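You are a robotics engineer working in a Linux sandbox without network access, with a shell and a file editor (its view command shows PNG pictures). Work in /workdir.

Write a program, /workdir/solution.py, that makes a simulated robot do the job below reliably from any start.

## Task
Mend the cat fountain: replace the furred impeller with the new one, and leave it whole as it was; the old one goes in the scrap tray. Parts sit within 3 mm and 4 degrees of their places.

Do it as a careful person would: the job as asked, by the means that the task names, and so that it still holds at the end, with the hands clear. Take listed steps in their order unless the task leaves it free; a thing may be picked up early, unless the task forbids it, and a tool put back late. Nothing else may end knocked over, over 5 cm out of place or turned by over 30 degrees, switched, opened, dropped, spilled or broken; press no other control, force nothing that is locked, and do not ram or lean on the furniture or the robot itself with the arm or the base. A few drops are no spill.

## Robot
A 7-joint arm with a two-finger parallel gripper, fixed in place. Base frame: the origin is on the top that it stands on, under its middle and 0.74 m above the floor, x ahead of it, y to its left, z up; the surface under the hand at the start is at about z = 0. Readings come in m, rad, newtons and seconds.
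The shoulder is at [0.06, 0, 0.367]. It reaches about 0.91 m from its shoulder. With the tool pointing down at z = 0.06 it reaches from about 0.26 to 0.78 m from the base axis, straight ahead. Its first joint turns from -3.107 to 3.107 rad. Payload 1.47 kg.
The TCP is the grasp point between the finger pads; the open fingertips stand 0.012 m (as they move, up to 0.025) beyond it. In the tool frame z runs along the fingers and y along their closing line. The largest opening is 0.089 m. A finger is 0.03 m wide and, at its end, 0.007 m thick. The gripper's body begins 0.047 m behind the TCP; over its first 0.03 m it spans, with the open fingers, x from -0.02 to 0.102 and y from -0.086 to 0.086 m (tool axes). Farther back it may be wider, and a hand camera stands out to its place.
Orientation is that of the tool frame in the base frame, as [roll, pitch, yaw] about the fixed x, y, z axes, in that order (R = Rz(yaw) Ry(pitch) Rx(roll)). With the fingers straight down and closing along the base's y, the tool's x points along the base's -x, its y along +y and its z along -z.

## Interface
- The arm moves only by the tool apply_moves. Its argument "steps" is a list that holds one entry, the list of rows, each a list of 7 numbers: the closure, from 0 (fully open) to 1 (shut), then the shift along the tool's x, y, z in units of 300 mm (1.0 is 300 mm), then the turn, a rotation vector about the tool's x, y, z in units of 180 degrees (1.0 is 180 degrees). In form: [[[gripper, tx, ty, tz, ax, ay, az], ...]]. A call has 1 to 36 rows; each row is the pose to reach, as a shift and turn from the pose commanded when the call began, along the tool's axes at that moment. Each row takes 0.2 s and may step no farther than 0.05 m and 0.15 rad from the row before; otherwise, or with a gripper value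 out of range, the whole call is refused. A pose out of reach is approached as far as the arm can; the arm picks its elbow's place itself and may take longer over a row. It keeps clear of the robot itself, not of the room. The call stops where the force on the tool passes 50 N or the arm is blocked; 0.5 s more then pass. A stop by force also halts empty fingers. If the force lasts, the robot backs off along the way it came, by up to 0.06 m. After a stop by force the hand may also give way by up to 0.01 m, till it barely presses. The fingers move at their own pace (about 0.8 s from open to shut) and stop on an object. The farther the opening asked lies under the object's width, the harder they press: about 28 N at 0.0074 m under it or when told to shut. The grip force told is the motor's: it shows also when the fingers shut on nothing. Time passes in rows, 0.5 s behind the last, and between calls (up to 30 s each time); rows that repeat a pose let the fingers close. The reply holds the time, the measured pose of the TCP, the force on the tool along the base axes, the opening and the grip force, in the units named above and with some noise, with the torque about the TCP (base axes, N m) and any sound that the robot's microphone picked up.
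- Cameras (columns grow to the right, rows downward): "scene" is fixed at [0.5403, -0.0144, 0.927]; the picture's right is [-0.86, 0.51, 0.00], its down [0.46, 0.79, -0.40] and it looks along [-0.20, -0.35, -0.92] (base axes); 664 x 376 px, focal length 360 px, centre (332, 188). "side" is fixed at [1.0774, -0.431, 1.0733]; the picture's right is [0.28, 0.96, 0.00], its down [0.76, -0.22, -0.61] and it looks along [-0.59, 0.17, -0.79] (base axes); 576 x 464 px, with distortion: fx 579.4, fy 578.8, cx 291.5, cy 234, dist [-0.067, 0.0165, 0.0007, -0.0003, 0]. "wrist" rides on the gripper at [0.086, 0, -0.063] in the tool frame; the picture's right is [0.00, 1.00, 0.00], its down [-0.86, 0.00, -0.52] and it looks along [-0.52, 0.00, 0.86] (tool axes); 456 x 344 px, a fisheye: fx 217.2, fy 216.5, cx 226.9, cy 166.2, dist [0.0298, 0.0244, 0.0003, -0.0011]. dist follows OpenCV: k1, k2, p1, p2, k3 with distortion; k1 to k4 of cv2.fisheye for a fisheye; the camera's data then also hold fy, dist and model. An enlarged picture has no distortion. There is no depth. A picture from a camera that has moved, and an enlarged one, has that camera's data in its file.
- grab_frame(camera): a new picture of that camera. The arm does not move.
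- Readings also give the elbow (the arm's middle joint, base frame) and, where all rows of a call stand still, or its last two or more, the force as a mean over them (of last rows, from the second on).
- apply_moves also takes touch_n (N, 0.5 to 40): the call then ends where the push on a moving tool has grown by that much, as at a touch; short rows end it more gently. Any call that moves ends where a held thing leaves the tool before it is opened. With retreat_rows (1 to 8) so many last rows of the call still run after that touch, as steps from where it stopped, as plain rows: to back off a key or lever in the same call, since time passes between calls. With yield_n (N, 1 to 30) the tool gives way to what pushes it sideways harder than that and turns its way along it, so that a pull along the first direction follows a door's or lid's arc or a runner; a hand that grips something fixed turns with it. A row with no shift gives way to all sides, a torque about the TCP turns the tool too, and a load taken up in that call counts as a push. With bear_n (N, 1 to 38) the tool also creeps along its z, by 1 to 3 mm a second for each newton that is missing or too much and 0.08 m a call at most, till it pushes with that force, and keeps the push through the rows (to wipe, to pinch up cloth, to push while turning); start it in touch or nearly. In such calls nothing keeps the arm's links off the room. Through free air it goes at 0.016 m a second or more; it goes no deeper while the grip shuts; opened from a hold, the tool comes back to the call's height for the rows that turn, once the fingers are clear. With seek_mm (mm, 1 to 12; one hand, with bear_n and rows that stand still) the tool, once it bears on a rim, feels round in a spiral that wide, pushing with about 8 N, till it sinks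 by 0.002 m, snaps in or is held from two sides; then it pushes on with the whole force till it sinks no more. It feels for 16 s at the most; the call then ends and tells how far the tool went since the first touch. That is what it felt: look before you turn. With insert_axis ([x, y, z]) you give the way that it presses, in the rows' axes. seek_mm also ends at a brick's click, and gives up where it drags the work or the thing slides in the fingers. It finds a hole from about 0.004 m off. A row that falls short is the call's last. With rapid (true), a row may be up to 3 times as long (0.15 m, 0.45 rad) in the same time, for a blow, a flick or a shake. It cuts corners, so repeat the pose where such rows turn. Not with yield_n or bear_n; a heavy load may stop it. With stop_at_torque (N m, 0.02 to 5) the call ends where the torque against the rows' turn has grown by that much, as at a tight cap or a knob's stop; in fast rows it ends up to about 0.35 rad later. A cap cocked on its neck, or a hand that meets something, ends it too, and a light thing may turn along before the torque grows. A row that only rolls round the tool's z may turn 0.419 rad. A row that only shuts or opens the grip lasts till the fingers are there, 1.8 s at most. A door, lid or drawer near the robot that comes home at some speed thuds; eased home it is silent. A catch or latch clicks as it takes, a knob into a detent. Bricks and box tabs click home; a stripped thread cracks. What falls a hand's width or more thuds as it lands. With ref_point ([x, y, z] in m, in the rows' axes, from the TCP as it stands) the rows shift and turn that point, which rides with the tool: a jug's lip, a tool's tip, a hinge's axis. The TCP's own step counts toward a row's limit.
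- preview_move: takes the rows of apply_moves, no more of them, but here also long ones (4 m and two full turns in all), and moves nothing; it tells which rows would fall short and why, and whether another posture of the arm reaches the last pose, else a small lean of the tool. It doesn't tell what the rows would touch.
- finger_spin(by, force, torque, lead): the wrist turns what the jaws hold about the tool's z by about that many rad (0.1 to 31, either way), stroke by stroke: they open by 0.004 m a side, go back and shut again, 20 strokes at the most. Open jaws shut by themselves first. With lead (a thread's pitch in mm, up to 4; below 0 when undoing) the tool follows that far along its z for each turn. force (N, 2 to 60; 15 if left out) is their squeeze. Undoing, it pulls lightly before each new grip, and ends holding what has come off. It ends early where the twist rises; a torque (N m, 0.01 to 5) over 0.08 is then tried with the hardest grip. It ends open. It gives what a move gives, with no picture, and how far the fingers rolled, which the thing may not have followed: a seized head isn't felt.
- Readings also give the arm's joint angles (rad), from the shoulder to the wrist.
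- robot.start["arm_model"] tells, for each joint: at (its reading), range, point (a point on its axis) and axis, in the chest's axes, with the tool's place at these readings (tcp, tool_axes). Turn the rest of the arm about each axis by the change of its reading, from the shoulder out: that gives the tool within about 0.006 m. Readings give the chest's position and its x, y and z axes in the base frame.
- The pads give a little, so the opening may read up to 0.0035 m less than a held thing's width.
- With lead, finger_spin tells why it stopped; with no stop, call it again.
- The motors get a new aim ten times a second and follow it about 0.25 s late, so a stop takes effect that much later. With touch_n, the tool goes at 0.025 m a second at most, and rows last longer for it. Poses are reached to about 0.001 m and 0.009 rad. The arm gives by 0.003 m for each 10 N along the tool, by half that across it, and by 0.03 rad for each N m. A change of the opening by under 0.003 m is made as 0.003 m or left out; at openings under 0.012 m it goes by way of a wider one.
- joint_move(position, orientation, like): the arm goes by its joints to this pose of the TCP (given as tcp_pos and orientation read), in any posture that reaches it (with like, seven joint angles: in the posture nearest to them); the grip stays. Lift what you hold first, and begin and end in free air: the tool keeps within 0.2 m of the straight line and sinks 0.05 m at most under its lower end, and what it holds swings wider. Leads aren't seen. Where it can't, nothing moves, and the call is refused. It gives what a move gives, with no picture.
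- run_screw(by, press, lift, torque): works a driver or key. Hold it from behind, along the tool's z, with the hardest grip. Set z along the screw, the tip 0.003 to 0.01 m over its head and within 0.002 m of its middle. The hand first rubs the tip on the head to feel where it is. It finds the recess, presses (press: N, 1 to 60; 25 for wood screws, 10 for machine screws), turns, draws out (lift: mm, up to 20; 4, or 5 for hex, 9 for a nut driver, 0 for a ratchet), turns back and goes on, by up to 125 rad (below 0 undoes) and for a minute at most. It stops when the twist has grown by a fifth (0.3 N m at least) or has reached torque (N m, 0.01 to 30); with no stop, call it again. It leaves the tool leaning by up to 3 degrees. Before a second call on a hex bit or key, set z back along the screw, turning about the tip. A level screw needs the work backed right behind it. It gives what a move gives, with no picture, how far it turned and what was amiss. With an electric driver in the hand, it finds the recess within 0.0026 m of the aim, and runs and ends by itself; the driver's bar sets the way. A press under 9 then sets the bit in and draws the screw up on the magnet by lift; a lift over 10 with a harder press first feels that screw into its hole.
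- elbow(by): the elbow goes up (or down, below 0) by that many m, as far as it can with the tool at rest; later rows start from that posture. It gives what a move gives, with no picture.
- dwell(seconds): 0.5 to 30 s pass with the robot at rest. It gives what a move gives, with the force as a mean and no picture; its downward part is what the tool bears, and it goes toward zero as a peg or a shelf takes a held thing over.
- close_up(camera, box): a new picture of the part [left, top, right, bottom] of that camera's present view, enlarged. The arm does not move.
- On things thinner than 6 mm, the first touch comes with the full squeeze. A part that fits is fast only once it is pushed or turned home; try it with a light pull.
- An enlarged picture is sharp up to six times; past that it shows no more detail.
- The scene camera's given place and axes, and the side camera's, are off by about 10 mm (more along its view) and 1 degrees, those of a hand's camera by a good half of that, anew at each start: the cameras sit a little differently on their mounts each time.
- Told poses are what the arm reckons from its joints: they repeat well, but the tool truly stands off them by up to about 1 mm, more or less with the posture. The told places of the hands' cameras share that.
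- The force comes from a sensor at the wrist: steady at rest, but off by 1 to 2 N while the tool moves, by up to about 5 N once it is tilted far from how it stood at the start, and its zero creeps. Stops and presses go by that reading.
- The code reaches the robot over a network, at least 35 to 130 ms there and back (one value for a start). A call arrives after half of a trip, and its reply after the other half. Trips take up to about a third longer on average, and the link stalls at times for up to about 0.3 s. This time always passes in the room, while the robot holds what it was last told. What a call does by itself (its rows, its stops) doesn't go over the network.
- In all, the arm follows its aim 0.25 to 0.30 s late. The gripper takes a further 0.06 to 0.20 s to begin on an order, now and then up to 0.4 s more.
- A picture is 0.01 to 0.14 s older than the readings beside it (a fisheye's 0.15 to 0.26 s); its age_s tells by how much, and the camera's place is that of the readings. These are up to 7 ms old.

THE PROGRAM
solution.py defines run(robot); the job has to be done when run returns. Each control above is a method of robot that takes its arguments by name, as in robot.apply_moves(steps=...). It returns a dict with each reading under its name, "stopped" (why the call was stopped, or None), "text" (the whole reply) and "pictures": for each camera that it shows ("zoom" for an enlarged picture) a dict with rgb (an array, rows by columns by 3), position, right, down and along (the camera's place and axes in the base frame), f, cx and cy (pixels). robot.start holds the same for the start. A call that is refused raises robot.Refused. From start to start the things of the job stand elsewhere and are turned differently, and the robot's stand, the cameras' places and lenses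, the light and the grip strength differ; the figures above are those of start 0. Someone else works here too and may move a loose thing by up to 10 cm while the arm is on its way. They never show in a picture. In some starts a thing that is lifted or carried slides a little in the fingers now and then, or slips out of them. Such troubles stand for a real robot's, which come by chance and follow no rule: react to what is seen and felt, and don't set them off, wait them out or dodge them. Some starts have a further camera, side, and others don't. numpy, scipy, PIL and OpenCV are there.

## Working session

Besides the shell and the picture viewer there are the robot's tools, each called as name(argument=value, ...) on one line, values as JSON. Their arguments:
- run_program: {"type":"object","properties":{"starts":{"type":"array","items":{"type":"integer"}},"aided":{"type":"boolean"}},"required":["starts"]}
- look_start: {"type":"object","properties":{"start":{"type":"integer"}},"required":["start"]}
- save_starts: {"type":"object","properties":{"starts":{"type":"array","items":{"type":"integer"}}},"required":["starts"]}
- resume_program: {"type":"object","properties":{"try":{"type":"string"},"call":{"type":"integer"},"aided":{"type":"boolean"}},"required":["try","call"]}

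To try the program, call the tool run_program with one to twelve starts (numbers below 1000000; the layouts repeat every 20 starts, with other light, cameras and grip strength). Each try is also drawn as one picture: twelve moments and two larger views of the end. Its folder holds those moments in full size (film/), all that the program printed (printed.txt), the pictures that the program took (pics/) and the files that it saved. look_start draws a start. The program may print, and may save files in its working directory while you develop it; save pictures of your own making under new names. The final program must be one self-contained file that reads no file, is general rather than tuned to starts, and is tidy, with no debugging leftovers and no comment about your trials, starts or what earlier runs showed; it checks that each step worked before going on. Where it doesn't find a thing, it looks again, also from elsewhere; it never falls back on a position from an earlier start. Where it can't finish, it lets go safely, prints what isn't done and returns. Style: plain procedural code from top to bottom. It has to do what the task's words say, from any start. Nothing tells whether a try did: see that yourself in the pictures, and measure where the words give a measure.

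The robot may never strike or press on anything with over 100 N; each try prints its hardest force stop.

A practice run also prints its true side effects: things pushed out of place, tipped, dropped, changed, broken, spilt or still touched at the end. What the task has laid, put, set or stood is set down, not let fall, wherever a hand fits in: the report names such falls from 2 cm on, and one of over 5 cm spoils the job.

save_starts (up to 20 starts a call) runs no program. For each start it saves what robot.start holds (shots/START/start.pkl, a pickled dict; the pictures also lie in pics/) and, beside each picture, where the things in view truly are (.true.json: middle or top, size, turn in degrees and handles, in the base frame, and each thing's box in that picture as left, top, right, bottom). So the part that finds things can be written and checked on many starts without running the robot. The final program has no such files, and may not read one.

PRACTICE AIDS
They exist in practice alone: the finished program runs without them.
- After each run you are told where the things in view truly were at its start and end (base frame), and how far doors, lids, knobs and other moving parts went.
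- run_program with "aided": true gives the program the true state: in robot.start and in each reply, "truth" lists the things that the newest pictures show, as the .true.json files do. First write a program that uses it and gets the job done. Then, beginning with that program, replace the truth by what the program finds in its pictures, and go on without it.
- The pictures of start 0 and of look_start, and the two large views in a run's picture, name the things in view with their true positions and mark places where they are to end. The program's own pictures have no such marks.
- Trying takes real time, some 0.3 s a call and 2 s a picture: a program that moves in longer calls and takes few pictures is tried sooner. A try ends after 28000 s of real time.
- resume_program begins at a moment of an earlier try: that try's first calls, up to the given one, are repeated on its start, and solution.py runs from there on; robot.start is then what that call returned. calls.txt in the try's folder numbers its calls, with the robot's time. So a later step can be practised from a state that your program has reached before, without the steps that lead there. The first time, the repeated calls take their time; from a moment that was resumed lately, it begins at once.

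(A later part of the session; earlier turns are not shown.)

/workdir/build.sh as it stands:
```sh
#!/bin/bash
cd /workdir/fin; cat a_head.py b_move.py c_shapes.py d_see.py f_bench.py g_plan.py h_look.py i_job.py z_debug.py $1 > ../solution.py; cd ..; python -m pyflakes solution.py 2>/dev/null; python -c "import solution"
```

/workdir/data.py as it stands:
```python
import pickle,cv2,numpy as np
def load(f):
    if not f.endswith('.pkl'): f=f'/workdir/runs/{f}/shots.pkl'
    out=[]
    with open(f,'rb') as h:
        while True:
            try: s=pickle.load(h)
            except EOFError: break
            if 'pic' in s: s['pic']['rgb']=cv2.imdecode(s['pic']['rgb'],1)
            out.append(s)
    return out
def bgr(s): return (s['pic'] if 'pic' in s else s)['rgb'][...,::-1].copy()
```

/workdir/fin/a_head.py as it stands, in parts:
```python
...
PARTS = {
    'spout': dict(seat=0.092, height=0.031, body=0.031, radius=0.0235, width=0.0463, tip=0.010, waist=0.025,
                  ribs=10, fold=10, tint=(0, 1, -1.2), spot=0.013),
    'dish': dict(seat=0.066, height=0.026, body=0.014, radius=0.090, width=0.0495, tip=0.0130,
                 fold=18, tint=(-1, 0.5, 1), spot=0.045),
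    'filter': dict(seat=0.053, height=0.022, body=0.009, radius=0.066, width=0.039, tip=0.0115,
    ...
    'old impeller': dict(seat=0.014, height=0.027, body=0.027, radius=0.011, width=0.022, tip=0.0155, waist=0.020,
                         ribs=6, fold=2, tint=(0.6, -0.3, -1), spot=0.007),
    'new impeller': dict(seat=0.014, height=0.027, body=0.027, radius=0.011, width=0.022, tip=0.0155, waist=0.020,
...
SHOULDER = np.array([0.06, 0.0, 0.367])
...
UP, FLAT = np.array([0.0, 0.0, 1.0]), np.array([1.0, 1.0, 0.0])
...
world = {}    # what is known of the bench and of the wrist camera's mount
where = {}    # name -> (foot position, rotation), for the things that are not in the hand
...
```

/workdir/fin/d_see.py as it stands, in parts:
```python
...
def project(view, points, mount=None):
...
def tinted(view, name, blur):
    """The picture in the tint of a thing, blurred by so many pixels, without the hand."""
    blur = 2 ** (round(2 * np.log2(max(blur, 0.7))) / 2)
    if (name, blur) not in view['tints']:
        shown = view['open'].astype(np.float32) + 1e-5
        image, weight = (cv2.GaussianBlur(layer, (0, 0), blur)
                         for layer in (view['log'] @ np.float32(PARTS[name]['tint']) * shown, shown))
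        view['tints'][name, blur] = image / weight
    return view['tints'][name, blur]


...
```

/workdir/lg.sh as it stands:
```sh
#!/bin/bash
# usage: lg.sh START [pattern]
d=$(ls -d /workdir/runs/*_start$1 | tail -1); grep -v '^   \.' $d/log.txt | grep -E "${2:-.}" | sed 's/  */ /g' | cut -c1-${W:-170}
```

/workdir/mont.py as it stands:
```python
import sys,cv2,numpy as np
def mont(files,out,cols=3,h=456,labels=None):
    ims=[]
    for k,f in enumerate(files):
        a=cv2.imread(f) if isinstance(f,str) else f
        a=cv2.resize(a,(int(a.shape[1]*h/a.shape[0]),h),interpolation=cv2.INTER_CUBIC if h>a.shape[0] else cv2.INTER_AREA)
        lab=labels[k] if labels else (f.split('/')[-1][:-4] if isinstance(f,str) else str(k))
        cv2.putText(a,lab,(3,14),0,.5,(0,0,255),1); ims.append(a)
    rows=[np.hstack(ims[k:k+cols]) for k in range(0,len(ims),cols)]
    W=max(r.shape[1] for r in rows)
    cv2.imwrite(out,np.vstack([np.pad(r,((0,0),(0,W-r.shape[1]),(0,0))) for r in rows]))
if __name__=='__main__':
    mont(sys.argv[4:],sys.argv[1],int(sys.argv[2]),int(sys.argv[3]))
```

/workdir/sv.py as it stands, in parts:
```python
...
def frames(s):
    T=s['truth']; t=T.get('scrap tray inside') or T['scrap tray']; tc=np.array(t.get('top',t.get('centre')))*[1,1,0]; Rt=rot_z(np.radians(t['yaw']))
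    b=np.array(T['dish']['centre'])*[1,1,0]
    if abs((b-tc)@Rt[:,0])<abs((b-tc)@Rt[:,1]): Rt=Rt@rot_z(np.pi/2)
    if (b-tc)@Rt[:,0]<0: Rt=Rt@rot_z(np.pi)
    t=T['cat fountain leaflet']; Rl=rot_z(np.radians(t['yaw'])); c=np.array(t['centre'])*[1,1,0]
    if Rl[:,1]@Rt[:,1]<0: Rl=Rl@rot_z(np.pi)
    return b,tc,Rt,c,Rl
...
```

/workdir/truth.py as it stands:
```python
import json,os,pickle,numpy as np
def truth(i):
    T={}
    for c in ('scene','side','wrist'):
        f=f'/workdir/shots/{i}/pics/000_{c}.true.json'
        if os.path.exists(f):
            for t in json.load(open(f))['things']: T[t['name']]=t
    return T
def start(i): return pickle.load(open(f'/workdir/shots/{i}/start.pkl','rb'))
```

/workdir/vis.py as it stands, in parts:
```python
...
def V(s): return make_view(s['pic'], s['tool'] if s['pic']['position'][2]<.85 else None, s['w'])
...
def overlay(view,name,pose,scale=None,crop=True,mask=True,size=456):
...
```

```bash
cd /workdir; ./lg.sh 42 | grep -v travel
```

```text
[7.1 #0] fountain [0.022 0.249 0.066] sup 0.05
[7.1 #0] fountain [ 0.174 -0.499 0.067] sup 0.74
[42.2 #10] CALIB [-4.9 6.9 5. 3.2 10.5 2.7] sup 0.73 ERR [-0.1 -1.6 0.1] yaw 1 tilt 0/0
[51.8 #12] search tray [ 0.078 -0.188 0.011] best 0.78 ERR [-1.4 2.6 -1.1] yaw 0 tilt 0/0
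[61.8 #14] search new impeller [ 0.203 -0.658 0.014] best 0.81 ERR [-0.2 -0.9 1.4] yaw 2 tilt 0/0
[77.6 #14] plan spout bench cost 0.80 lean 0.00 [ 0.293 -0.613 0. ] tilt 0.0
[80.5 #15] confirm spout sup 0.93 moved [-0.6 0.5 0. ] ERR [-0.8 -1.1 -0.5] yaw 0 tilt 0/0
[84.2 #16] confirm spout sup 0.92 moved [-0.2 0.2 0. ] ERR [-0.9 -0.9 -0.4] yaw 0 tilt 0/0
[91.8 #17] in hand spout sup 0.98 slid [-0.1 0.5 -0.2] [0.2 0. 0.1] ERR [-1.2 -0.5 0.3] yaw 0 tilt 0/0
[95.9 #17] SET spout bench 0.0006
[100.6 #18] confirm spout sup 0.93 moved [ 0.3 -0.8 0.2] ERR [-0.8 -0.4 -0.3] yaw 1 tilt 0/0
[100.6 #18] DONE spout bench ERR [-0.8 -0.4 -0.3] yaw 1 tilt 0/0
[100.6 #18] plan dish bench cost 1.83 lean 0.00 [ 0.093 -0.693 0. ] tilt 0.0
[104.0 #19] confirm dish sup 0.98 moved [-0.4 0.2 -0.1] ERR [-0.6 -1.4 -0.1] yaw 1 tilt 0/0
[107.8 #20] confirm dish sup 0.99 moved [-0. 0.1 0.3] ERR [-0.6 -1.3 0.2] yaw 1 tilt 0/0
[116.9 #21] in hand dish sup 0.96 slid [-0. 0.5 -0.4] [0.1 0.1 0.1] ERR [-0.7 -1.5 0.1] yaw 1 tilt 0/0
[122.2 #21] SET dish bench 0.0009
[125.5 #22] confirm dish sup 0.95 moved [ 0. -0.4 0.3] ERR [-0.2 -1.0 0.3] yaw 0 tilt 0/0
[125.5 #22] DONE dish bench ERR [-0.2 -1.0 0.3] yaw 0 tilt 0/0
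[125.5 #22] plan filter bench cost 1.61 lean 0.00 [ 0.093 -0.693 0.026] tilt 0.0
[129.9 #23] confirm filter sup 0.95 moved [-0.5 0.5 -0.1] ERR [-0.6 -1.1 -0.1] yaw 0 tilt 0/0
[134.3 #24] confirm filter sup 0.85 moved [ 0.2 -0.5 0.6] ERR [-0.4 -1.7 0.5] yaw 0 tilt 0/0
[143.4 #25] in hand filter sup 0.86 slid [-0.5 0.3 0.6] [0. 0.2 0. ] ERR [-0.9 -1.1 -0.2] yaw -0 tilt 0/0
[148.9 #25] SET filter bench 0.0001
[153.4 #26] confirm filter sup 0.85 moved [ 0.3 -0.3 -0.3] ERR [-0.8 -0.3 0.0] yaw 1 tilt 0/0
[153.4 #26] DONE filter bench ERR [-0.8 -0.3 0.0] yaw 1 tilt 0/0
[153.4 #26] plan carrier bench cost 1.60 lean 0.00 [ 0.093 -0.693 0.048] tilt 0.0
[158.1 #27] confirm carrier sup 0.95 moved [-0.4 0.3 0.4] ERR [-0.6 -1.2 0.4] yaw 0 tilt 0/0
[165.1 #28] confirm carrier sup 0.94 moved [ 0.4 0. -0.1] ERR [-0.2 -1.2 0.3] yaw 0 tilt 0/0
[174.8 #29] in hand carrier sup 0.99 slid [ 0.4 0.2 -0. ] [ 0. -0. -0.] ERR [-0.1 -1.0 0.2] yaw -0 tilt 0/0
[178.7 #29] SET carrier bench 0.0007
[181.6 #30] confirm carrier sup 0.98 moved [ 0.7 -0.4 0.2] ERR [-0.1 -0.7 0.2] yaw -0 tilt 0/0
[181.6 #30] DONE carrier bench ERR [-0.1 -0.7 0.2] yaw -0 tilt 0/0
[181.6 #30] plan cover bench cost 1.04 lean 0.00 [ 0.033 -0.433 0. ] tilt 0.0
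[186.8 #31] confirm cover sup 0.69 moved [-0.2 -0.4 0.3] ERR [-0.6 -1.3 -0.2] yaw 0 tilt 1/0
[191.6 #32] confirm cover sup 0.65 moved [ 0.2 -0.3 0. ] ERR [-0.5 -1.5 -0.2] yaw 0 tilt 1/0
[204.1 #33] in hand cover sup 0.81 slid [ 0.2 0.4 -0.3] [-0.3 -1.3 0. ] ERR [-0.5 -0.8 -0.4] yaw 0 tilt 1/1
[208.2 #33] SET cover bench 0.0001
[211.5 #34] confirm cover sup 0.79 moved [-0.1 -0.1 0.1] ERR [-0.4 -0.4 -0.4] yaw 0 tilt 0/0
[211.5 #34] DONE cover bench ERR [-0.4 -0.4 -0.4] yaw 0 tilt 0/0
[211.5 #34] plan old impeller tray cost 3.95 lean 0.20 [ 0.079 -0.199 0.004] tilt 0.0
[215.3 #35] confirm old impeller sup 0.47 moved [ 0.2 0.2 -0.1] ERR [-0.0 -2.2 -0.6] yaw 1 tilt 0/0
[220.0 #36] confirm old impeller sup 0.82 moved [-1.5 1.8 0.3] ERR [-1.5 -0.3 -0.3] yaw 0 tilt 0/0
[229.5 #37] in hand old impeller sup 0.82 slid [-2.2 0.5 2.1] [-0.1 0.5 -0.4] ERR [-0.3 2.6 -1.7] yaw 1 tilt 0/0
[229.5 #37] confirm tray sup 0.75 moved [ 1.1 -0.6 0.8] ERR [-0.2 2.1 -0.3] yaw 0 tilt 1/0
[234.9 #37] SET old impeller tray -0.0024
[238.2 #38] confirm old impeller sup 0.23 moved [ 0.4 -6.3 -0. ] ERR [0.3 -3.2 0.4] yaw 3 tilt 0/0
[238.2 #38] AGAIN old impeller tray old impeller
[255.0 #42] search old impeller [-0.1 -0.17 0.026] best 0.23 ERR [-191.2 40.2 -6.3] yaw 6 tilt 98/0
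[266.3 #44] search old impeller [-0.12 -0.155 0.014] best 0.23 ERR [-191.2 40.2 -6.3] yaw 6 tilt 98/0
[279.9 #46] search old impeller [-0.08 -0.19 0.05] best 0.23 ERR [-191.2 40.2 -6.3] yaw 6 tilt 98/0
[288.7 #48] search old impeller [ 0.105 -0.15 0.014] best 0.26 ERR [28.6 53.3 -4.5] yaw 24 tilt 169/0
[314.5 #56] search old impeller [-0.05 -0.67 0.074] best 0.32 ERR [-138.7 -468.6 47.4] yaw -25 tilt 3/0
[328.0 #58] search old impeller [-0.115 -0.155 0.014] best 0.32 ERR [-138.7 -468.6 47.4] yaw -25 tilt 3/0
[339.4 #60] search old impeller [-0.105 -0.525 0.11 ] best 0.32 ERR [-138.7 -468.6 47.4] yaw -25 tilt 3/0
[351.8 #62] search old impeller [ 0.105 -0.15 0.014] best 0.32 ERR [-138.7 -468.6 47.4] yaw -25 tilt 3/0
[377.1 #70] search old impeller [-0.05 -0.67 0.074] best 0.29 ERR [-138.5 -468.9 49.6] yaw -20 tilt 165/0
[390.6 #72] search old impeller [-0.115 -0.155 0.014] best 0.29 ERR [-138.5 -468.9 49.6] yaw -20 tilt 165/0
[401.8 #74] search old impeller [-0.105 -0.525 0.11 ] best 0.29 ERR [-138.5 -468.9 49.6] yaw -20 tilt 165/0
[412.8 #76] search old impeller [ 0.105 -0.15 0.014] best 0.29 ERR [-138.5 -468.9 49.6] yaw -20 tilt 165/0
```

```bash
cd /workdir; cat > sh.py <<'E'
# usage: sh.py START size idx[:name] ...
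import sys,glob
from vis import *
d=sorted(glob.glob(f'/workdir/runs/*_start{sys.argv[1]}'))[-1]; S=load(d+'/shots.pkl'); ims=[]; size=int(sys.argv[2])
for a in sys.argv[3:]:
    k,*n=a.split(':'); s=S[int(k)]; world['mount']=s['mount']
    if n:
        nx=S[min(int(k)+1,len(S)-1)]; where.clear(); where.update(s['where']); ims.append(overlay(V(s),n[0],nx['where'].get(n[0]) or s['where'][n[0]],size=size))
    else: ims.append(bgr(s))
mont(ims,'v1.png',max(1400//size,1) if all(i.shape[0]==i.shape[1] for i in ims) else max(1050//size,1),size,sys.argv[3:])
E
python sh.py 42 300 35 36 37 38 39 40
```

```text
(no output)
```

View /workdir/v1.png

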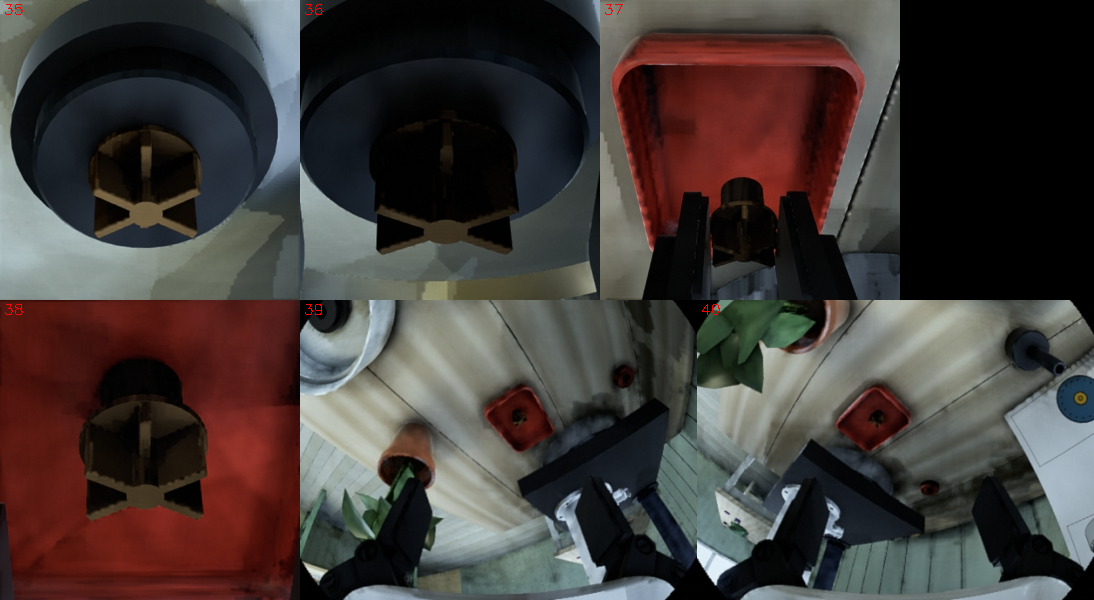

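```bash
cd /workdir; python - <<'E'
s=open('fin/a_head.py').read()
s=s.replace("ribs=6, fold=2, tint=(0.6, -0.3, -1), spot=0.007),","ribs=6, fold=2, tint=(-1, 0.2, -0.1), seated_tint=(1.4, 0, -1.6), spot=0.007),")
open('fin/a_head.py','w').write(s)
s=open('fin/d_see.py').read()
s=s.replace('''    if (name, blur) not in view['tints']:
''','''    tint = PARTS[name].get('seated_tint' if name in seated else 'tint', PARTS[name]['tint'])
    if (tint, blur) not in view['tints']:
''').replace("np.float32(PARTS[name]['tint'])","np.float32(tint)").replace("view['tints'][name, blur]","view['tints'][tint, blur]")
open('fin/d_see.py','w').write(s)
E
./build.sh
```

```text
(no output)
```

run_program(starts=[42,47,54,21], aided=true)

```text
start 42: the program ran to its end; ended at 144 s after 97 calls; force stops 10, the hardest at 172 N; side effects: none; picture: runs/015_start42/film.png
truly, at the start (base frame, m): fountain basin middle [0.173, -0.491, 0.036], turned 59.0 degrees; new impeller middle [0.204, -0.655, 0.014], turned -109.0 degrees; drinking dish middle [0.173, -0.491, 0.079], turned 59.0 degrees; flower spout middle [0.173, -0.491, 0.108], turned 59.0 degrees; scrap tray inside top [0.08, -0.19, 0.004], turned -90.0 degrees; jade cutting middle [0.26, -0.27, 0.094], turned -73.0 degrees; scrap tray middle [0.08, -0.19, 0.011], turned 90.0 degrees; cedar ring middle [-0.12, -0.15, 0.008], turned 179.0 degrees; cat fountain leaflet middle [-0.121, -0.576, 0.133], turned 96.0 degrees
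truly, at the end (base frame, m): fountain basin middle [0.173, -0.491, 0.036], turned 59.0 degrees; new impeller middle [0.204, -0.655, 0.014], turned -109.0 degrees; filter carrier middle [0.173, -0.491, 0.065], turned 59.0 degrees; carbon filter middle [0.173, -0.491, 0.064], turned 59.0 degrees; drinking dish middle [-0.164, -0.237, 0.017], turned -56.0 degrees; flower spout middle [0.093, -0.672, 0.016], turned 36.0 degrees; pump cover middle [0.173, -0.491, 0.064], turned 59.0 degrees; scrap tray inside top [0.08, -0.19, 0.004], turned -90.0 degrees; cedar ring middle [-0.118, -0.145, 0.008], turned 174.0 degrees
Stopped: the dish does not get to the bench. Not done: dish to the bench, filter to the bench, carrier to the bench, cover to the bench, old impeller to the tray, new impeller to the seat, cover to the seat, carrier to the seat, filter to the seat, dish to the seat, spout to the seat
t 144 {'AGAIN': 10, 'left the tool': 1, 'search': 3}

start 47: the program ran to its end; ended at 535 s after 374 calls; force stops 0; side effects: none; picture: runs/015_start47/film.png
truly, at the start (base frame, m): fountain basin middle [0.363, 0.381, 0.036], turned -146.0 degrees; new impeller middle [0.414, 0.701, 0.014], turned -163.0 degrees; drinking dish middle [0.363, 0.381, 0.079], turned -146.0 degrees; flower spout middle [0.363, 0.381, 0.108], turned -146.0 degrees; scrap tray inside top [0.184, 0.156, 0.004], turned 45.0 degrees; jade cutting middle [0.114, 0.339, 0.094], turned 62.0 degrees; scrap tray middle [0.184, 0.156, 0.011], turned -135.0 degrees
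truly, at the end (base frame, m): fountain basin middle [0.363, 0.38, 0.036], turned -148.0 degrees; new impeller middle [0.363, 0.381, 0.028], turned -29.0 degrees; drinking dish middle [0.364, 0.381, 0.079], turned -146.0 degrees; flower spout middle [0.363, 0.38, 0.108], turned -144.0 degrees; furred impeller middle [0.203, 0.175, 0.018], turned -137.0 degrees; scrap tray inside top [0.184, 0.156, 0.004], turned 45.0 degrees; jade cutting middle [0.114, 0.339, 0.094], turned 62.0 degrees
t 535 {'AGAIN': 2, 'SEEK': 4, 'search': 5}

start 54: the program ran to its end; ended at 503 s after 336 calls; force stops 0; side effects: none; picture: runs/015_start54/film.png
truly, at the start (base frame, m): fountain basin middle [0.343, 0.352, 0.036], turned 111.0 degrees; new impeller middle [0.156, 0.472, 0.014], turned -159.0 degrees; drinking dish middle [0.343, 0.352, 0.079], turned 111.0 degrees; flower spout middle [0.343, 0.352, 0.108], turned 111.0 degrees; scrap tray inside top [0.18, 0.66, 0.004], turned -90.0 degrees; cat fountain leaflet middle [-0.003, 0.442, 0.133], turned 93.0 degrees; cedar ring middle [-0.02, 0.7, 0.008], turned 179.0 degrees; scrap tray middle [0.18, 0.66, 0.011], turned 90.0 degrees; jade cutting middle [0.36, 0.58, 0.094], turned -73.0 degrees
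truly, at the end (base frame, m): fountain basin middle [0.341, 0.347, 0.036], turned 110.0 degrees; new impeller middle [0.341, 0.347, 0.028], turned -129.0 degrees; drinking dish middle [0.342, 0.348, 0.079], turned 111.0 degrees; flower spout middle [0.341, 0.348, 0.108], turned 112.0 degrees; furred impeller middle [0.176, 0.66, 0.018], turned -120.0 degrees; scrap tray inside top [0.18, 0.66, 0.004], turned -90.0 degrees; jade cutting middle [0.36, 0.58, 0.094], turned -73.0 degrees
t 503 {'SEEK': 2, 'search': 2}

start 21: the program ran to its end; ended at 601 s after 411 calls; force stops 0; side effects: none; picture: runs/015_start21/film.png
truly, at the start (base frame, m): fountain basin middle [0.462, -0.353, 0.036], turned 130.0 degrees; new impeller middle [0.581, -0.535, 0.014], turned 120.0 degrees; drinking dish middle [0.462, -0.353, 0.079], turned 130.0 degrees; flower spout middle [0.462, -0.353, 0.108], turned 130.0 degrees; scrap tray inside top [0.191, -0.219, 0.004], turned -45.0 degrees; cat fountain leaflet middle [0.187, -0.553, 0.133], turned 133.0 degrees; scrap tray middle [0.191, -0.219, 0.011], turned 135.0 degrees; jade cutting middle [0.375, -0.149, 0.094], turned -27.0 degrees; cedar ring middle [0.021, -0.332, 0.008], turned -136.0 degrees
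truly, at the end (base frame, m): fountain basin middle [0.456, -0.355, 0.036], turned 128.0 degrees; new impeller middle [0.457, -0.355, 0.028], turned 10.0 degrees; drinking dish middle [0.457, -0.354, 0.079], turned 130.0 degrees; flower spout middle [0.456, -0.355, 0.108], turned 130.0 degrees; furred impeller middle [0.19, -0.219, 0.018], turned 45.0 degrees; scrap tray inside top [0.191, -0.219, 0.004], turned -45.0 degrees; jade cutting middle [0.375, -0.149, 0.094], turned -27.0 degrees
t 600 {'AGAIN': 1, 'SEEK': 3, 'search': 8}
```

```bash
cd /workdir; ./lg.sh 42 | sed -n '6,40p'; grep -n -A8 'left the tool' runs/015_start42/log.txt | cut -c1-200
```

```text
[50.4 #12] search tray [ 0.078 -0.188 0.011] best 0.78 ERR [-1.6 2.7 -1.4] yaw -0 tilt 0/0
[50.4 #12] travel level 0.134 short 0.000
[56.2 #13] travel level 0.134 short 0.000
[59.4 #14] search new impeller [ 0.203 -0.658 0.014] best 0.44 ERR [-0.0 -0.2 2.5] yaw 4 tilt 3/0
[59.4 #14] travel level 0.134 short 0.000
[64.4 #15] travel level 0.138 short 0.000
[67.6 #16] search new impeller [ 0.203 -0.648 0.038] best 0.87 ERR [0.0 -1.1 1.7] yaw 2 tilt 0/0
[82.0 #16] plan spout bench cost 0.56 lean 0.00 [ 0.093 -0.673 0. ] tilt 0.0
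[82.0 #16] travel level 0.155 short 0.000
[84.8 #17] confirm spout sup 0.94 moved [-0.2 0.9 0.1] ERR [-0.5 -0.8 -0.4] yaw 0 tilt 0/0
[84.8 #17] plan spout bench cost 0.56 lean 0.00 [ 0.093 -0.673 0. ] tilt 0.0
[84.8 #17] travel level 0.155 short 0.000
[86.2 #18] confirm spout sup 0.95 moved [-0.1 -0.2 0.2] ERR [-0.6 -1.0 -0.3] yaw 0 tilt 0/0
[89.9 #19] confirm spout sup 0.85 moved [-0.1 -0. 0.1] ERR [-0.7 -1.0 -0.1] yaw 1 tilt 0/0
[93.1 #19] travel level 0.165 short 0.000
[97.7 #20] in hand spout sup 0.96 slid [-0.2 0.3 0.3] [0. 0.2 0.4] ERR [-0.8 -0.8 0.5] yaw -0 tilt 0/0
[104.2 #20] SET spout bench 0.0003
[107.3 #21] confirm spout sup 0.92 moved [-0.2 0.2 0.2] ERR [-0.6 -0.5 -0.3] yaw 0 tilt 0/0
[107.3 #21] DONE spout bench ERR [-0.6 -0.5 -0.3] yaw 0 tilt 0/0
[107.3 #21] plan dish bench cost 2.14 lean 0.10 [-0.227 -0.253 0. ] tilt 0.0
[107.3 #21] travel level 0.104 short 0.000
[110.8 #22] confirm dish sup 0.97 moved [-0.3 0.3 0.1] ERR [-0.6 -1.4 0.1] yaw 0 tilt 0/0
[115.8 #23] confirm dish sup 0.98 moved [ 0.3 -0.1 0.1] ERR [-0.2 -1.6 0.1] yaw 1 tilt 0/0
[120.0 #23] travel level 0.369 short 0.000
[127.3 #23] AGAIN dish bench the arm did not get through
[127.3 #23] travel level 0.049 short 0.000
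[128.4 #23] AGAIN dish bench the arm did not get through
[128.4 #23] travel level 0.049 short 0.000
[129.4 #23] AGAIN dish bench the arm did not get through
[129.4 #23] travel level 0.049 short 0.000
[130.5 #23] AGAIN dish bench the arm did not get through
[130.5 #23] travel level 0.049 short 0.000
[131.8 #23] AGAIN dish bench the arm did not get through
[131.8 #23] travel level 0.369 short 0.000
[135.4 #23] AGAIN dish bench the arm did not get through
120:   . 143.4 [-0.2291, -0.2537, 0.4112] F [-0.1, 0.1, 0.2] w 0.0375 0.0 q [-1.6, -0.3, -0.7, 2.0, -0.2, 1.5, 0.2] stopped in row 3: the held thing left the tool; the commande heard: thud stops so fa
121-   . 144.4 [-0.2291, -0.2535, 0.41] F [0.1, 0.2, 0.1] w 0.0375 0.1 q [-1.6, -0.3, -0.7, 2.0, -0.2, 1.5, 0.2]  heard: thud stops so far: 10, the hardest at 172 N
```

View /workdir/runs/015_start42/film.png

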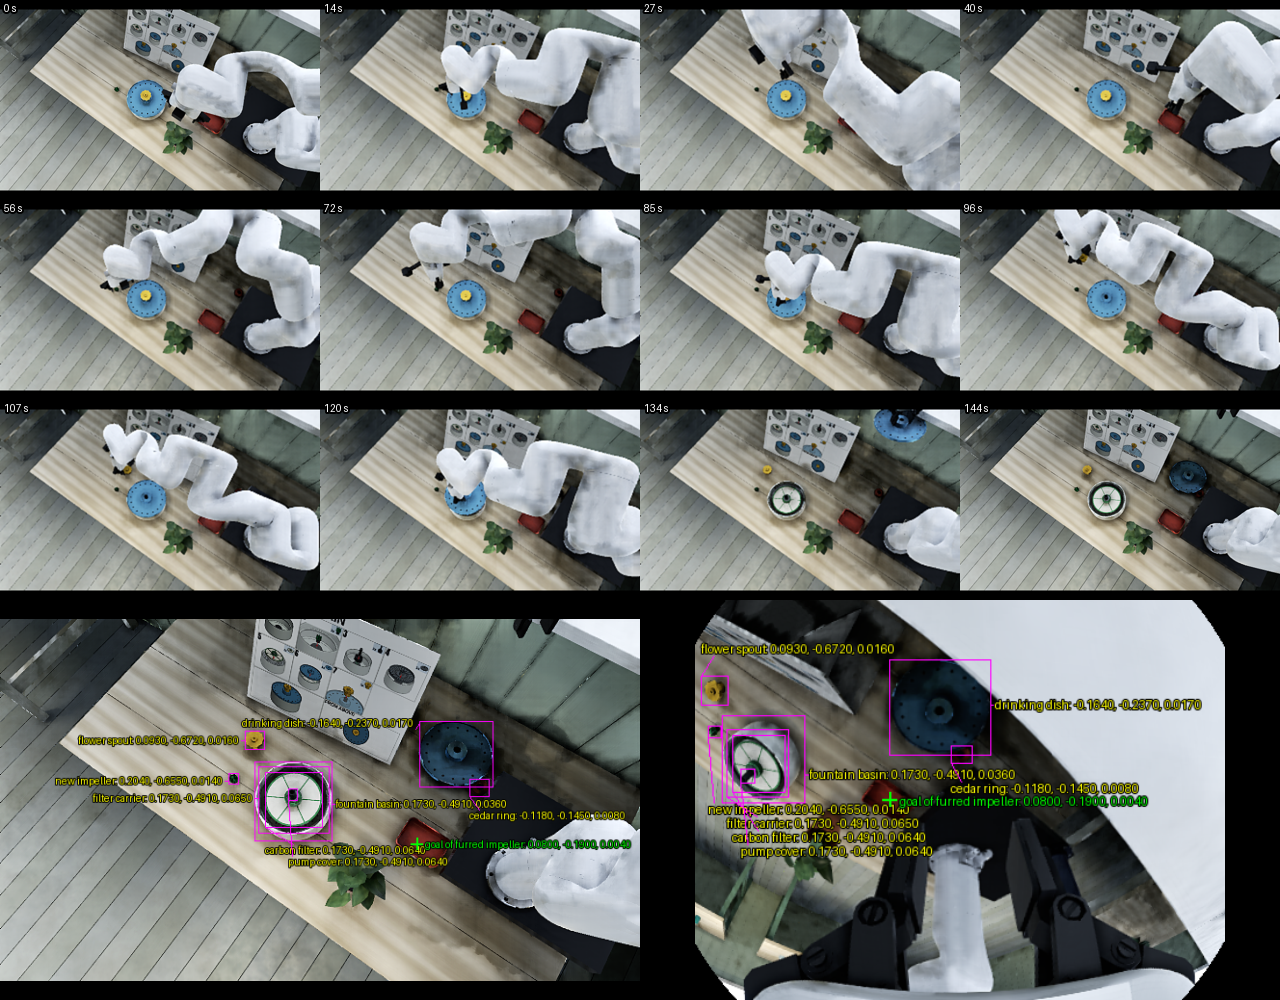

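```bash
cd /workdir; grep -A7 '120.0 #23\] travel' runs/015_start42/log.txt | cut -c1-190; python - <<'E'
import os; os.environ['VIS']='a_head c_shapes d_see'
from sv import *
from truth import *
ims=[]
for i in (2,9,4):
    st=start(i); T=truth(i); T['dish']=T['drinking dish']; b,tc,Rt,c,Rl=frames(dict(truth=T))
    for cam in ('scene','side'):
        if cam not in st['pictures']: continue
        v=dict(st['pictures'][cam]); v['on hand']=False; im=v['rgb'][...,::-1].copy()
        for (vv,z),col in (((-.42,0),(0,255,0)),((-.34,.3),(0,0,255)),((-.42,.3),(255,0,0))):
            X=tc+np.c_[np.linspace(-.4,.9,30),np.full(30,vv),np.full(30,z)]@Rt.T
            cv2.polylines(im,[project(v,X).astype(np.int32)],False,col,1)
        ims.append(im)
mont(ims,'v1.png',2,330)
for i in range(20):
    st=start(i); T=truth(i); T['dish']=T['drinking dish']; b,tc,Rt,c,Rl=frames(dict(truth=T))
    print(i,'tcp',((np.array(st['tcp_pos'])-tc)@Rt).round(2),'base',((SHOULDER*FLAT-tc)@Rt).round(2)[:2],'f',((b-tc)@Rt).round(2)[:2],'imp',((np.array(T['new impeller']['centre'])-tc)@Rt).round(2)[:2] if 'new impeller' in T else '','leaf v %.2f'%((c+Rl[:,1]*.097-tc)@Rt)[1])
E
```

```text
[120.0 #23] travel level 0.369 short 0.000
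   . 122.3 [0.1725, -0.4931, 0.3691] F [0.1, 0.2, -0.6] w 0.0487 28.1 q [-0.6, 0.3, -0.8, 1.7, 0.2, 1.4, -0.1] 
   . 126.3 [-0.2277, -0.2513, 0.3677] F [0.2, 0.0, -0.7] w 0.0487 27.8 q [-1.6, -0.4, -0.8, 2.2, -0.2, 1.3, 0.2] 
   . 127.3 [-0.2275, -0.252, 0.3386] F [-0.1, 0.1, -0.6] w 0.0487 28.3 q [-1.6, -0.3, -0.8, 2.2, -0.2, 1.3, 0.2] stopped in row 3: the force on the tool passed its limit at  stops so far: 1,
[127.3 #23] AGAIN dish bench the arm did not get through
[127.3 #23] travel level 0.049 short 0.000
   . 128.4 [-0.2309, -0.2558, 0.3329] F [0.9, 0.0, -1.0] w 0.0487 27.7 q [-1.6, -0.3, -0.7, 2.3, -0.3, 1.2, 0.2] stopped in row 3: the force on the tool passed its limit at  stops so far: 2,
[128.4 #23] AGAIN dish bench the arm did not get through
0 tcp [ 0.16 -0.31  0.38] base [-0.2  -0.04] f [0.34 0.05] imp [0.36 0.22] leaf v -0.11
1 tcp [ 0.11 -0.1   0.35] base [-0.25  0.06] f [0.29 0.1 ] imp [0.5  0.05] leaf v -0.14
2 tcp [ 0.28 -0.07  0.29] base [-0.19 -0.02] f [0.3  0.09] imp [0.46 0.12] leaf v -0.10
3 tcp [ 0.19 -0.03  0.38] base [-0.2   0.01] f [0.37 0.05] imp [ 0.58 -0.03] leaf v -0.11
4 tcp [ 0.33 -0.19  0.32] base [0.7  0.12] f [0.33 0.02] imp [0.45 0.21] leaf v -0.14
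5 tcp [ 0.29 -0.12  0.34] base [-0.19 -0.02] f [0.34 0.09] imp [0.54 0.18] leaf v -0.17
6 tcp [ 0.14 -0.22  0.31] base [-0.15 -0.04] f [0.35 0.01] imp [0.34 0.25] leaf v -0.13
7 tcp [ 0.05 -0.25  0.37] base [-0.2  -0.02] f [0.29 0.03] imp [0.55 0.22] leaf v -0.19
8 tcp [ 0.23 -0.22  0.36] base [-0.19 -0.02] f [0.38 0.04] imp [0.44 0.25] leaf v -0.13
9 tcp [-0.03 -0.1   0.31] base [-0.25  0.21] f [ 0.4  -0.01] imp [0.22 0.2 ] leaf v -0.16
10 tcp [ 0.18 -0.2   0.33] base [-0.25 -0.09] f [0.3  0.11] imp [0.45 0.11] leaf v -0.04
11 tcp [0.22 0.05 0.38] base [-0.2   0.01] f [0.29 0.01] imp [0.4  0.25] leaf v -0.15
12 tcp [ 0.07 -0.02  0.34] base [-0.25  0.21] f [0.32 0.02] imp [0.48 0.1 ] leaf v -0.19Traceback (most recent call last):
  File "<stdin>", line 16, in <module>
  File "/workdir/sv.py", line 13, in frames
    t=T['cat fountain leaflet']; Rl=rot_z(np.radians(t['yaw'])); c=np.array(t['centre'])*[1,1,0]
      ~^^^^^^^^^^^^^^^^^^^^^^^^
KeyError: 'cat fountain leaflet'
```

View /workdir/v1.png

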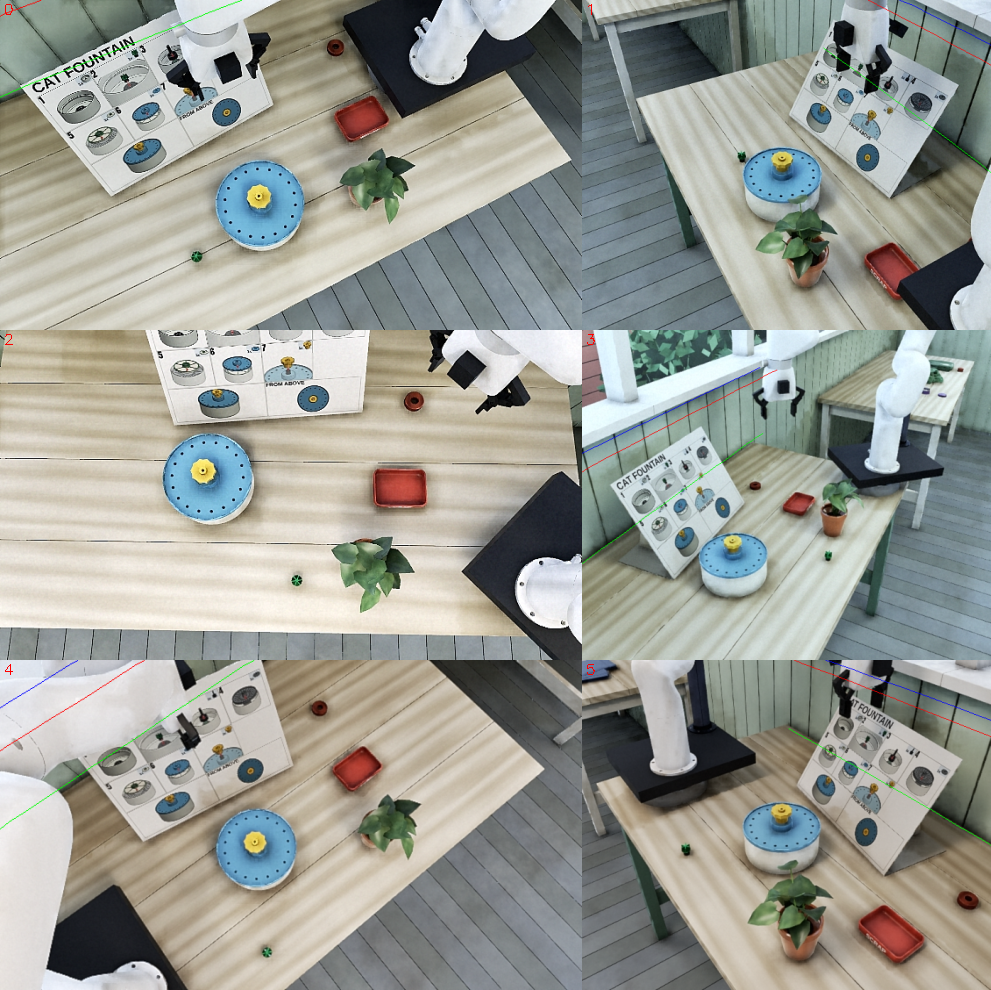

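```bash
cd /workdir; for s in 47 54 21; do echo "== $s"; ./lg.sh $s 'CALIB|search|AGAIN|SEEK|SET.*seat|new imp|confirm pump|sup 0.[0-5]' | grep -v DONE | W=130 cut -c1-140; done
```

```text
== 47
[7.2 #0] fountain [-0.048 -0.201 0.066] sup 0.11
[42.1 #10] CALIB [ 0.1 -0.7 1.6 -0.4 -0.9 -4.3] sup 0.78 ERR [1.2 0.1 0.1] yaw -0 tilt 0/0
[51.1 #12] search tray [0.184 0.156 0.011] best 0.81 ERR [2.2 0.2 4.8] yaw -0 tilt 0/0
[62.5 #14] search new impeller [0.414 0.701 0.014] best 0.84 ERR [-0.4 -1.4 0.8] yaw 0 tilt 1/0
[232.7 #39] plan new impeller seat cost 4.56 lean 0.40 [0.365 0.379 0.014] tilt 0.0
[232.7 #39] plan new impeller bench cost 4.76 lean 0.40 [0.324 0.221 0. ] tilt 0.0
[242.1 #40] confirm new impeller sup 0.00 moved [0. 0. 0.] ERR [-76.4 55.6 0.8] yaw -1 tilt 1/0
[242.1 #40] AGAIN new impeller seat new impeller
[255.8 #44] search new impeller [0.489 0.645 0.014] best 0.72 ERR [-0.6 -1.0 0.4] yaw -0 tilt 1/0
[255.8 #44] plan new impeller seat cost 3.24 lean 0.30 [0.365 0.379 0.014] tilt 0.0
[259.5 #45] confirm new impeller sup 0.70 moved [ 0.9 -0. -0.3] ERR [0.3 -1.2 0.1] yaw -0 tilt 0/0
[264.6 #46] confirm new impeller sup 0.56 moved [ 0.2 -0.1 -0.4] ERR [0.5 -1.4 -0.3] yaw -1 tilt 0/0
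[273.4 #47] in hand new impeller sup 0.60 slid [-2.9 0.5 2.3] [ 0.7 -1.8 -6.8] ERR [-2.5 1.9 -2.3] yaw -2 tilt 2/2
[273.4 #47] confirm pump sup 0.34 moved [-2.1 2.1 0. ] ERR [-1.1 0.9 0.0] yaw 0 tilt 0/0
[273.4 #47] AGAIN new impeller seat pump
[281.1 #48] in hand new impeller sup 0.56 slid [-0.5 1.3 -0.2] [0.8 4.2 0.1] ERR [2.8 -1.7 -2.1] yaw -2 tilt 4/2
[285.5 #48] SET new impeller bench -0.0018
[303.6 #52] search pump [0.43 0.229 0.014] best 0.23 ERR [61.1 -138.2 3.1] yaw 0 tilt 0/0
[310.2 #54] search pump [0.37 0.374 0.014] best 0.80 ERR [1.5 -0.1 1.3] yaw 0 tilt 0/0
[310.2 #54] plan new impeller seat cost 1.47 lean 0.00 [0.366 0.38 0.015] tilt 0.0
[316.4 #55] confirm new impeller sup 0.81 moved [-2.1 3. -0.3] ERR [-1.0 1.2 -0.8] yaw 0 tilt 0/0
[320.3 #56] confirm new impeller sup 0.75 moved [-0.9 -0.3 -0.4] ERR [-1.9 0.9 -1.2] yaw 0 tilt 0/0
[328.3 #57] in hand new impeller sup 0.88 slid [0.5 0.6 0.2] [ 0.1 -1. 0. ] ERR [-1.0 -1.4 -1.2] yaw -0 tilt 1/0
[328.3 #57] confirm pump sup 0.84 moved [ 0.1 -0.3 0.1] ERR [1.7 -0.4 1.4] yaw 0 tilt 0/0
[334.7 #57] SEEK from 0.0106
[339.1 #57] SET new impeller seat -0.0018
[342.5 #58] confirm new impeller sup 0.74 moved [ 0.2 -0.1 0.1] ERR [0.8 -0.5 1.0] yaw -0 tilt 0/0
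[358.3 #61] confirm pump sup 0.70 moved [-0.3 -0.1 0. ] ERR [1.4 -0.5 1.4] yaw 0 tilt 0/0
[365.2 #61] SET cover seat -0.0001
[403.6 #65] SET carrier seat -0.0014
[431.8 #69] SET filter seat -0.0013
[456.6 #73] SEEK from 0.0146
[484.3 #73] SET dish seat -0.0045
[493.2 #74] SEEK from 0.0158
[497.3 #74] SET dish seat -0.0011
[520.0 #78] SEEK from 0.0139
[528.1 #78] SET spout seat -0.0006
== 54
[41.6 #10] CALIB [-3. -1.5 -7.3 5.1 5.8 7.5] sup 0.73 ERR [-1.1 -0.9 0.0] yaw -0 tilt 0/0
[53.5 #12] search tray [0.177 0.656 0.011] best 0.80 ERR [-0.8 -1.0 3.5] yaw -0 tilt 0/0
[66.1 #14] search new impeller [0.157 0.471 0.014] best 0.72 ERR [0.2 -1.0 1.5] yaw 0 tilt 1/0
[269.0 #40] plan new impeller seat cost 0.28 lean 0.00 [0.342 0.349 0.014] tilt 0.0
[276.9 #41] confirm new impeller sup 0.75 moved [-0.5 -0.4 -0.5] ERR [-0.2 -1.2 1.1] yaw -1 tilt 0/0
[283.2 #42] confirm new impeller sup 0.73 moved [-0.4 0.1 -0.6] ERR [-0.5 -1.0 0.4] yaw -1 tilt 0/0
[292.5 #43] in hand new impeller sup 0.82 slid [-1.9 0.6 1.2] [ 0.6 -0.7 -0.6] ERR [-1.4 -2.7 -0.3] yaw 0 tilt 1/1
[292.5 #43] confirm pump sup 0.88 moved [0.6 0. 0.1] ERR [-0.9 -1.8 0.1] yaw 0 tilt 0/0
[300.3 #43] SEEK from 0.0121
[304.5 #43] SET new impeller seat 0.0011
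[307.8 #44] confirm new impeller sup 0.75 moved [-0.7 -0.6 0. ] ERR [-0.8 -2.3 -0.3] yaw 1 tilt 1/0
[330.9 #47] confirm pump sup 0.88 moved [0.3 0.1 0. ] ERR [-0.6 -1.7 0.2] yaw 0 tilt 0/0
[340.0 #47] SET cover seat 0.0012
[384.3 #51] SET carrier seat -0.0002
[419.5 #55] SET filter seat -0.0006
[444.9 #59] SET dish seat -0.0004
[474.7 #63] SEEK from 0.0140
[496.8 #63] SET spout seat -0.0010
== 21
[7.5 #0] fountain [-0.156 0.105 0.066] sup 0.24
[7.5 #0] fountain [-0.179 0.085 0.066] sup 0.25
[7.5 #0] fountain [-0.039 0.121 0.066] sup 0.08
[7.5 #0] fountain [-0.242 0.038 0.066] sup 0.23
[10.8 #1] fountain [-0.175 0.012 0.066] sup 0.24
[45.1 #11] CALIB [ 8.3 5.3 -2. 1.8 10.9 -4.5] sup 0.81 ERR [1.2 1.5 0.1] yaw 0 tilt 0/0
[53.8 #13] search tray [ 0.198 -0.221 0.011] best 0.88 ERR [0.4 1.8 -0.8] yaw 1 tilt 0/0
[60.6 #15] search new impeller [ 0.583 -0.536 0.014] best 0.54 ERR [0.2 2.0 0.7] yaw 2 tilt 2/0
[68.5 #17] search new impeller [ 0.578 -0.526 0.038] best 0.54 ERR [0.2 2.0 0.7] yaw 2 tilt 2/0
[77.0 #19] search new impeller [ 0.288 -0.566 0.062] best 0.54 ERR [0.2 2.0 0.7] yaw 2 tilt 2/0
[85.2 #21] search new impeller [ 0.193 -0.441 0.05 ] best 0.54 ERR [0.2 2.0 0.7] yaw 2 tilt 2/0
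[275.8 #47] plan new impeller seat cost 1.58 lean 0.20 [ 0.462 -0.349 0.014] tilt 0.0
[279.7 #48] confirm new impeller sup 0.65 moved [-0.6 -0.6 -0.4] ERR [-0.3 1.5 0.3] yaw -2 tilt 2/0
[285.8 #49] confirm new impeller sup 0.55 moved [ 0.6 0.8 -0.4] ERR [0.4 2.3 -0.1] yaw -2 tilt 1/0
[293.4 #50] in hand new impeller sup 0.67 slid [-2.2 -0.9 3.4] [ 0.6 -4.3 -0.9] ERR [-2.4 1.4 -3.3] yaw -1 tilt 4/1
[293.4 #50] confirm pump sup 0.33 moved [-0.5 -1.8 0. ] ERR [-1.4 0.8 0.0] yaw 0 tilt 0/0
[293.4 #50] AGAIN new impeller seat pump
[301.6 #51] in hand new impeller sup 0.48 slid [-0.9 1.4 0.5] [ 0.8 3.3 -0.8] ERR [3.9 2.1 -3.7] yaw 0 tilt 4/3
[306.3 #51] SET new impeller bench -0.0034
[322.7 #55] search pump [ 0.297 -0.309 0.014] best 0.28 ERR [-159.6 41.1 3.8] yaw 0 tilt 0/0
[331.8 #57] search pump [ 0.332 -0.099 0.014] best 0.28 ERR [-159.6 41.1 3.8] yaw 0 tilt 0/0
[342.0 #59] search pump [ 0.457 -0.354 0.014] best 0.83 ERR [0.1 1.4 0.5] yaw 0 tilt 0/0
[348.9 #59] plan new impeller seat cost 0.81 lean 0.10 [ 0.463 -0.351 0.014] tilt 0.0
[353.1 #60] confirm new impeller sup 0.80 moved [-3.7 -0.1 -0.4] ERR [-0.5 2.4 -0.9] yaw -0 tilt 0/0
[359.2 #61] confirm new impeller sup 0.76 moved [-0.5 0.6 -0.4] ERR [-0.9 3.0 -1.2] yaw -0 tilt 0/0
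[366.4 #62] in hand new impeller sup 0.83 slid [-0.6 -0.8 0.5] [ 0. -0.7 -0.7] ERR [-0.1 3.4 -1.3] yaw -0 tilt 1/0
[366.4 #62] confirm pump sup 0.87 moved [0.2 0.2 0.1] ERR [0.3 1.6 0.6] yaw 0 tilt 0/0
[372.9 #62] SEEK from 0.0114
[377.4 #62] SET new impeller seat -0.0001
[380.8 #63] confirm new impeller sup 0.74 moved [-0.8 -0.4 -0. ] ERR [-0.4 2.3 0.0] yaw -0 tilt 0/0
[403.3 #66] confirm pump sup 0.75 moved [0.8 0.2 0. ] ERR [1.1 1.8 0.6] yaw 0 tilt 0/0
[410.0 #66] SET cover seat 0.0003
[449.2 #70] SEEK from 0.0542
[476.6 #70] SET carrier seat -0.0064
[484.4 #71] SEEK from 0.0573
[499.2 #71] SET carrier seat 0.0004
[531.3 #75] SET filter seat -0.0017
[563.8 #79] SET dish seat -0.0010
[593.8 #83] SET spout seat -0.0004
```

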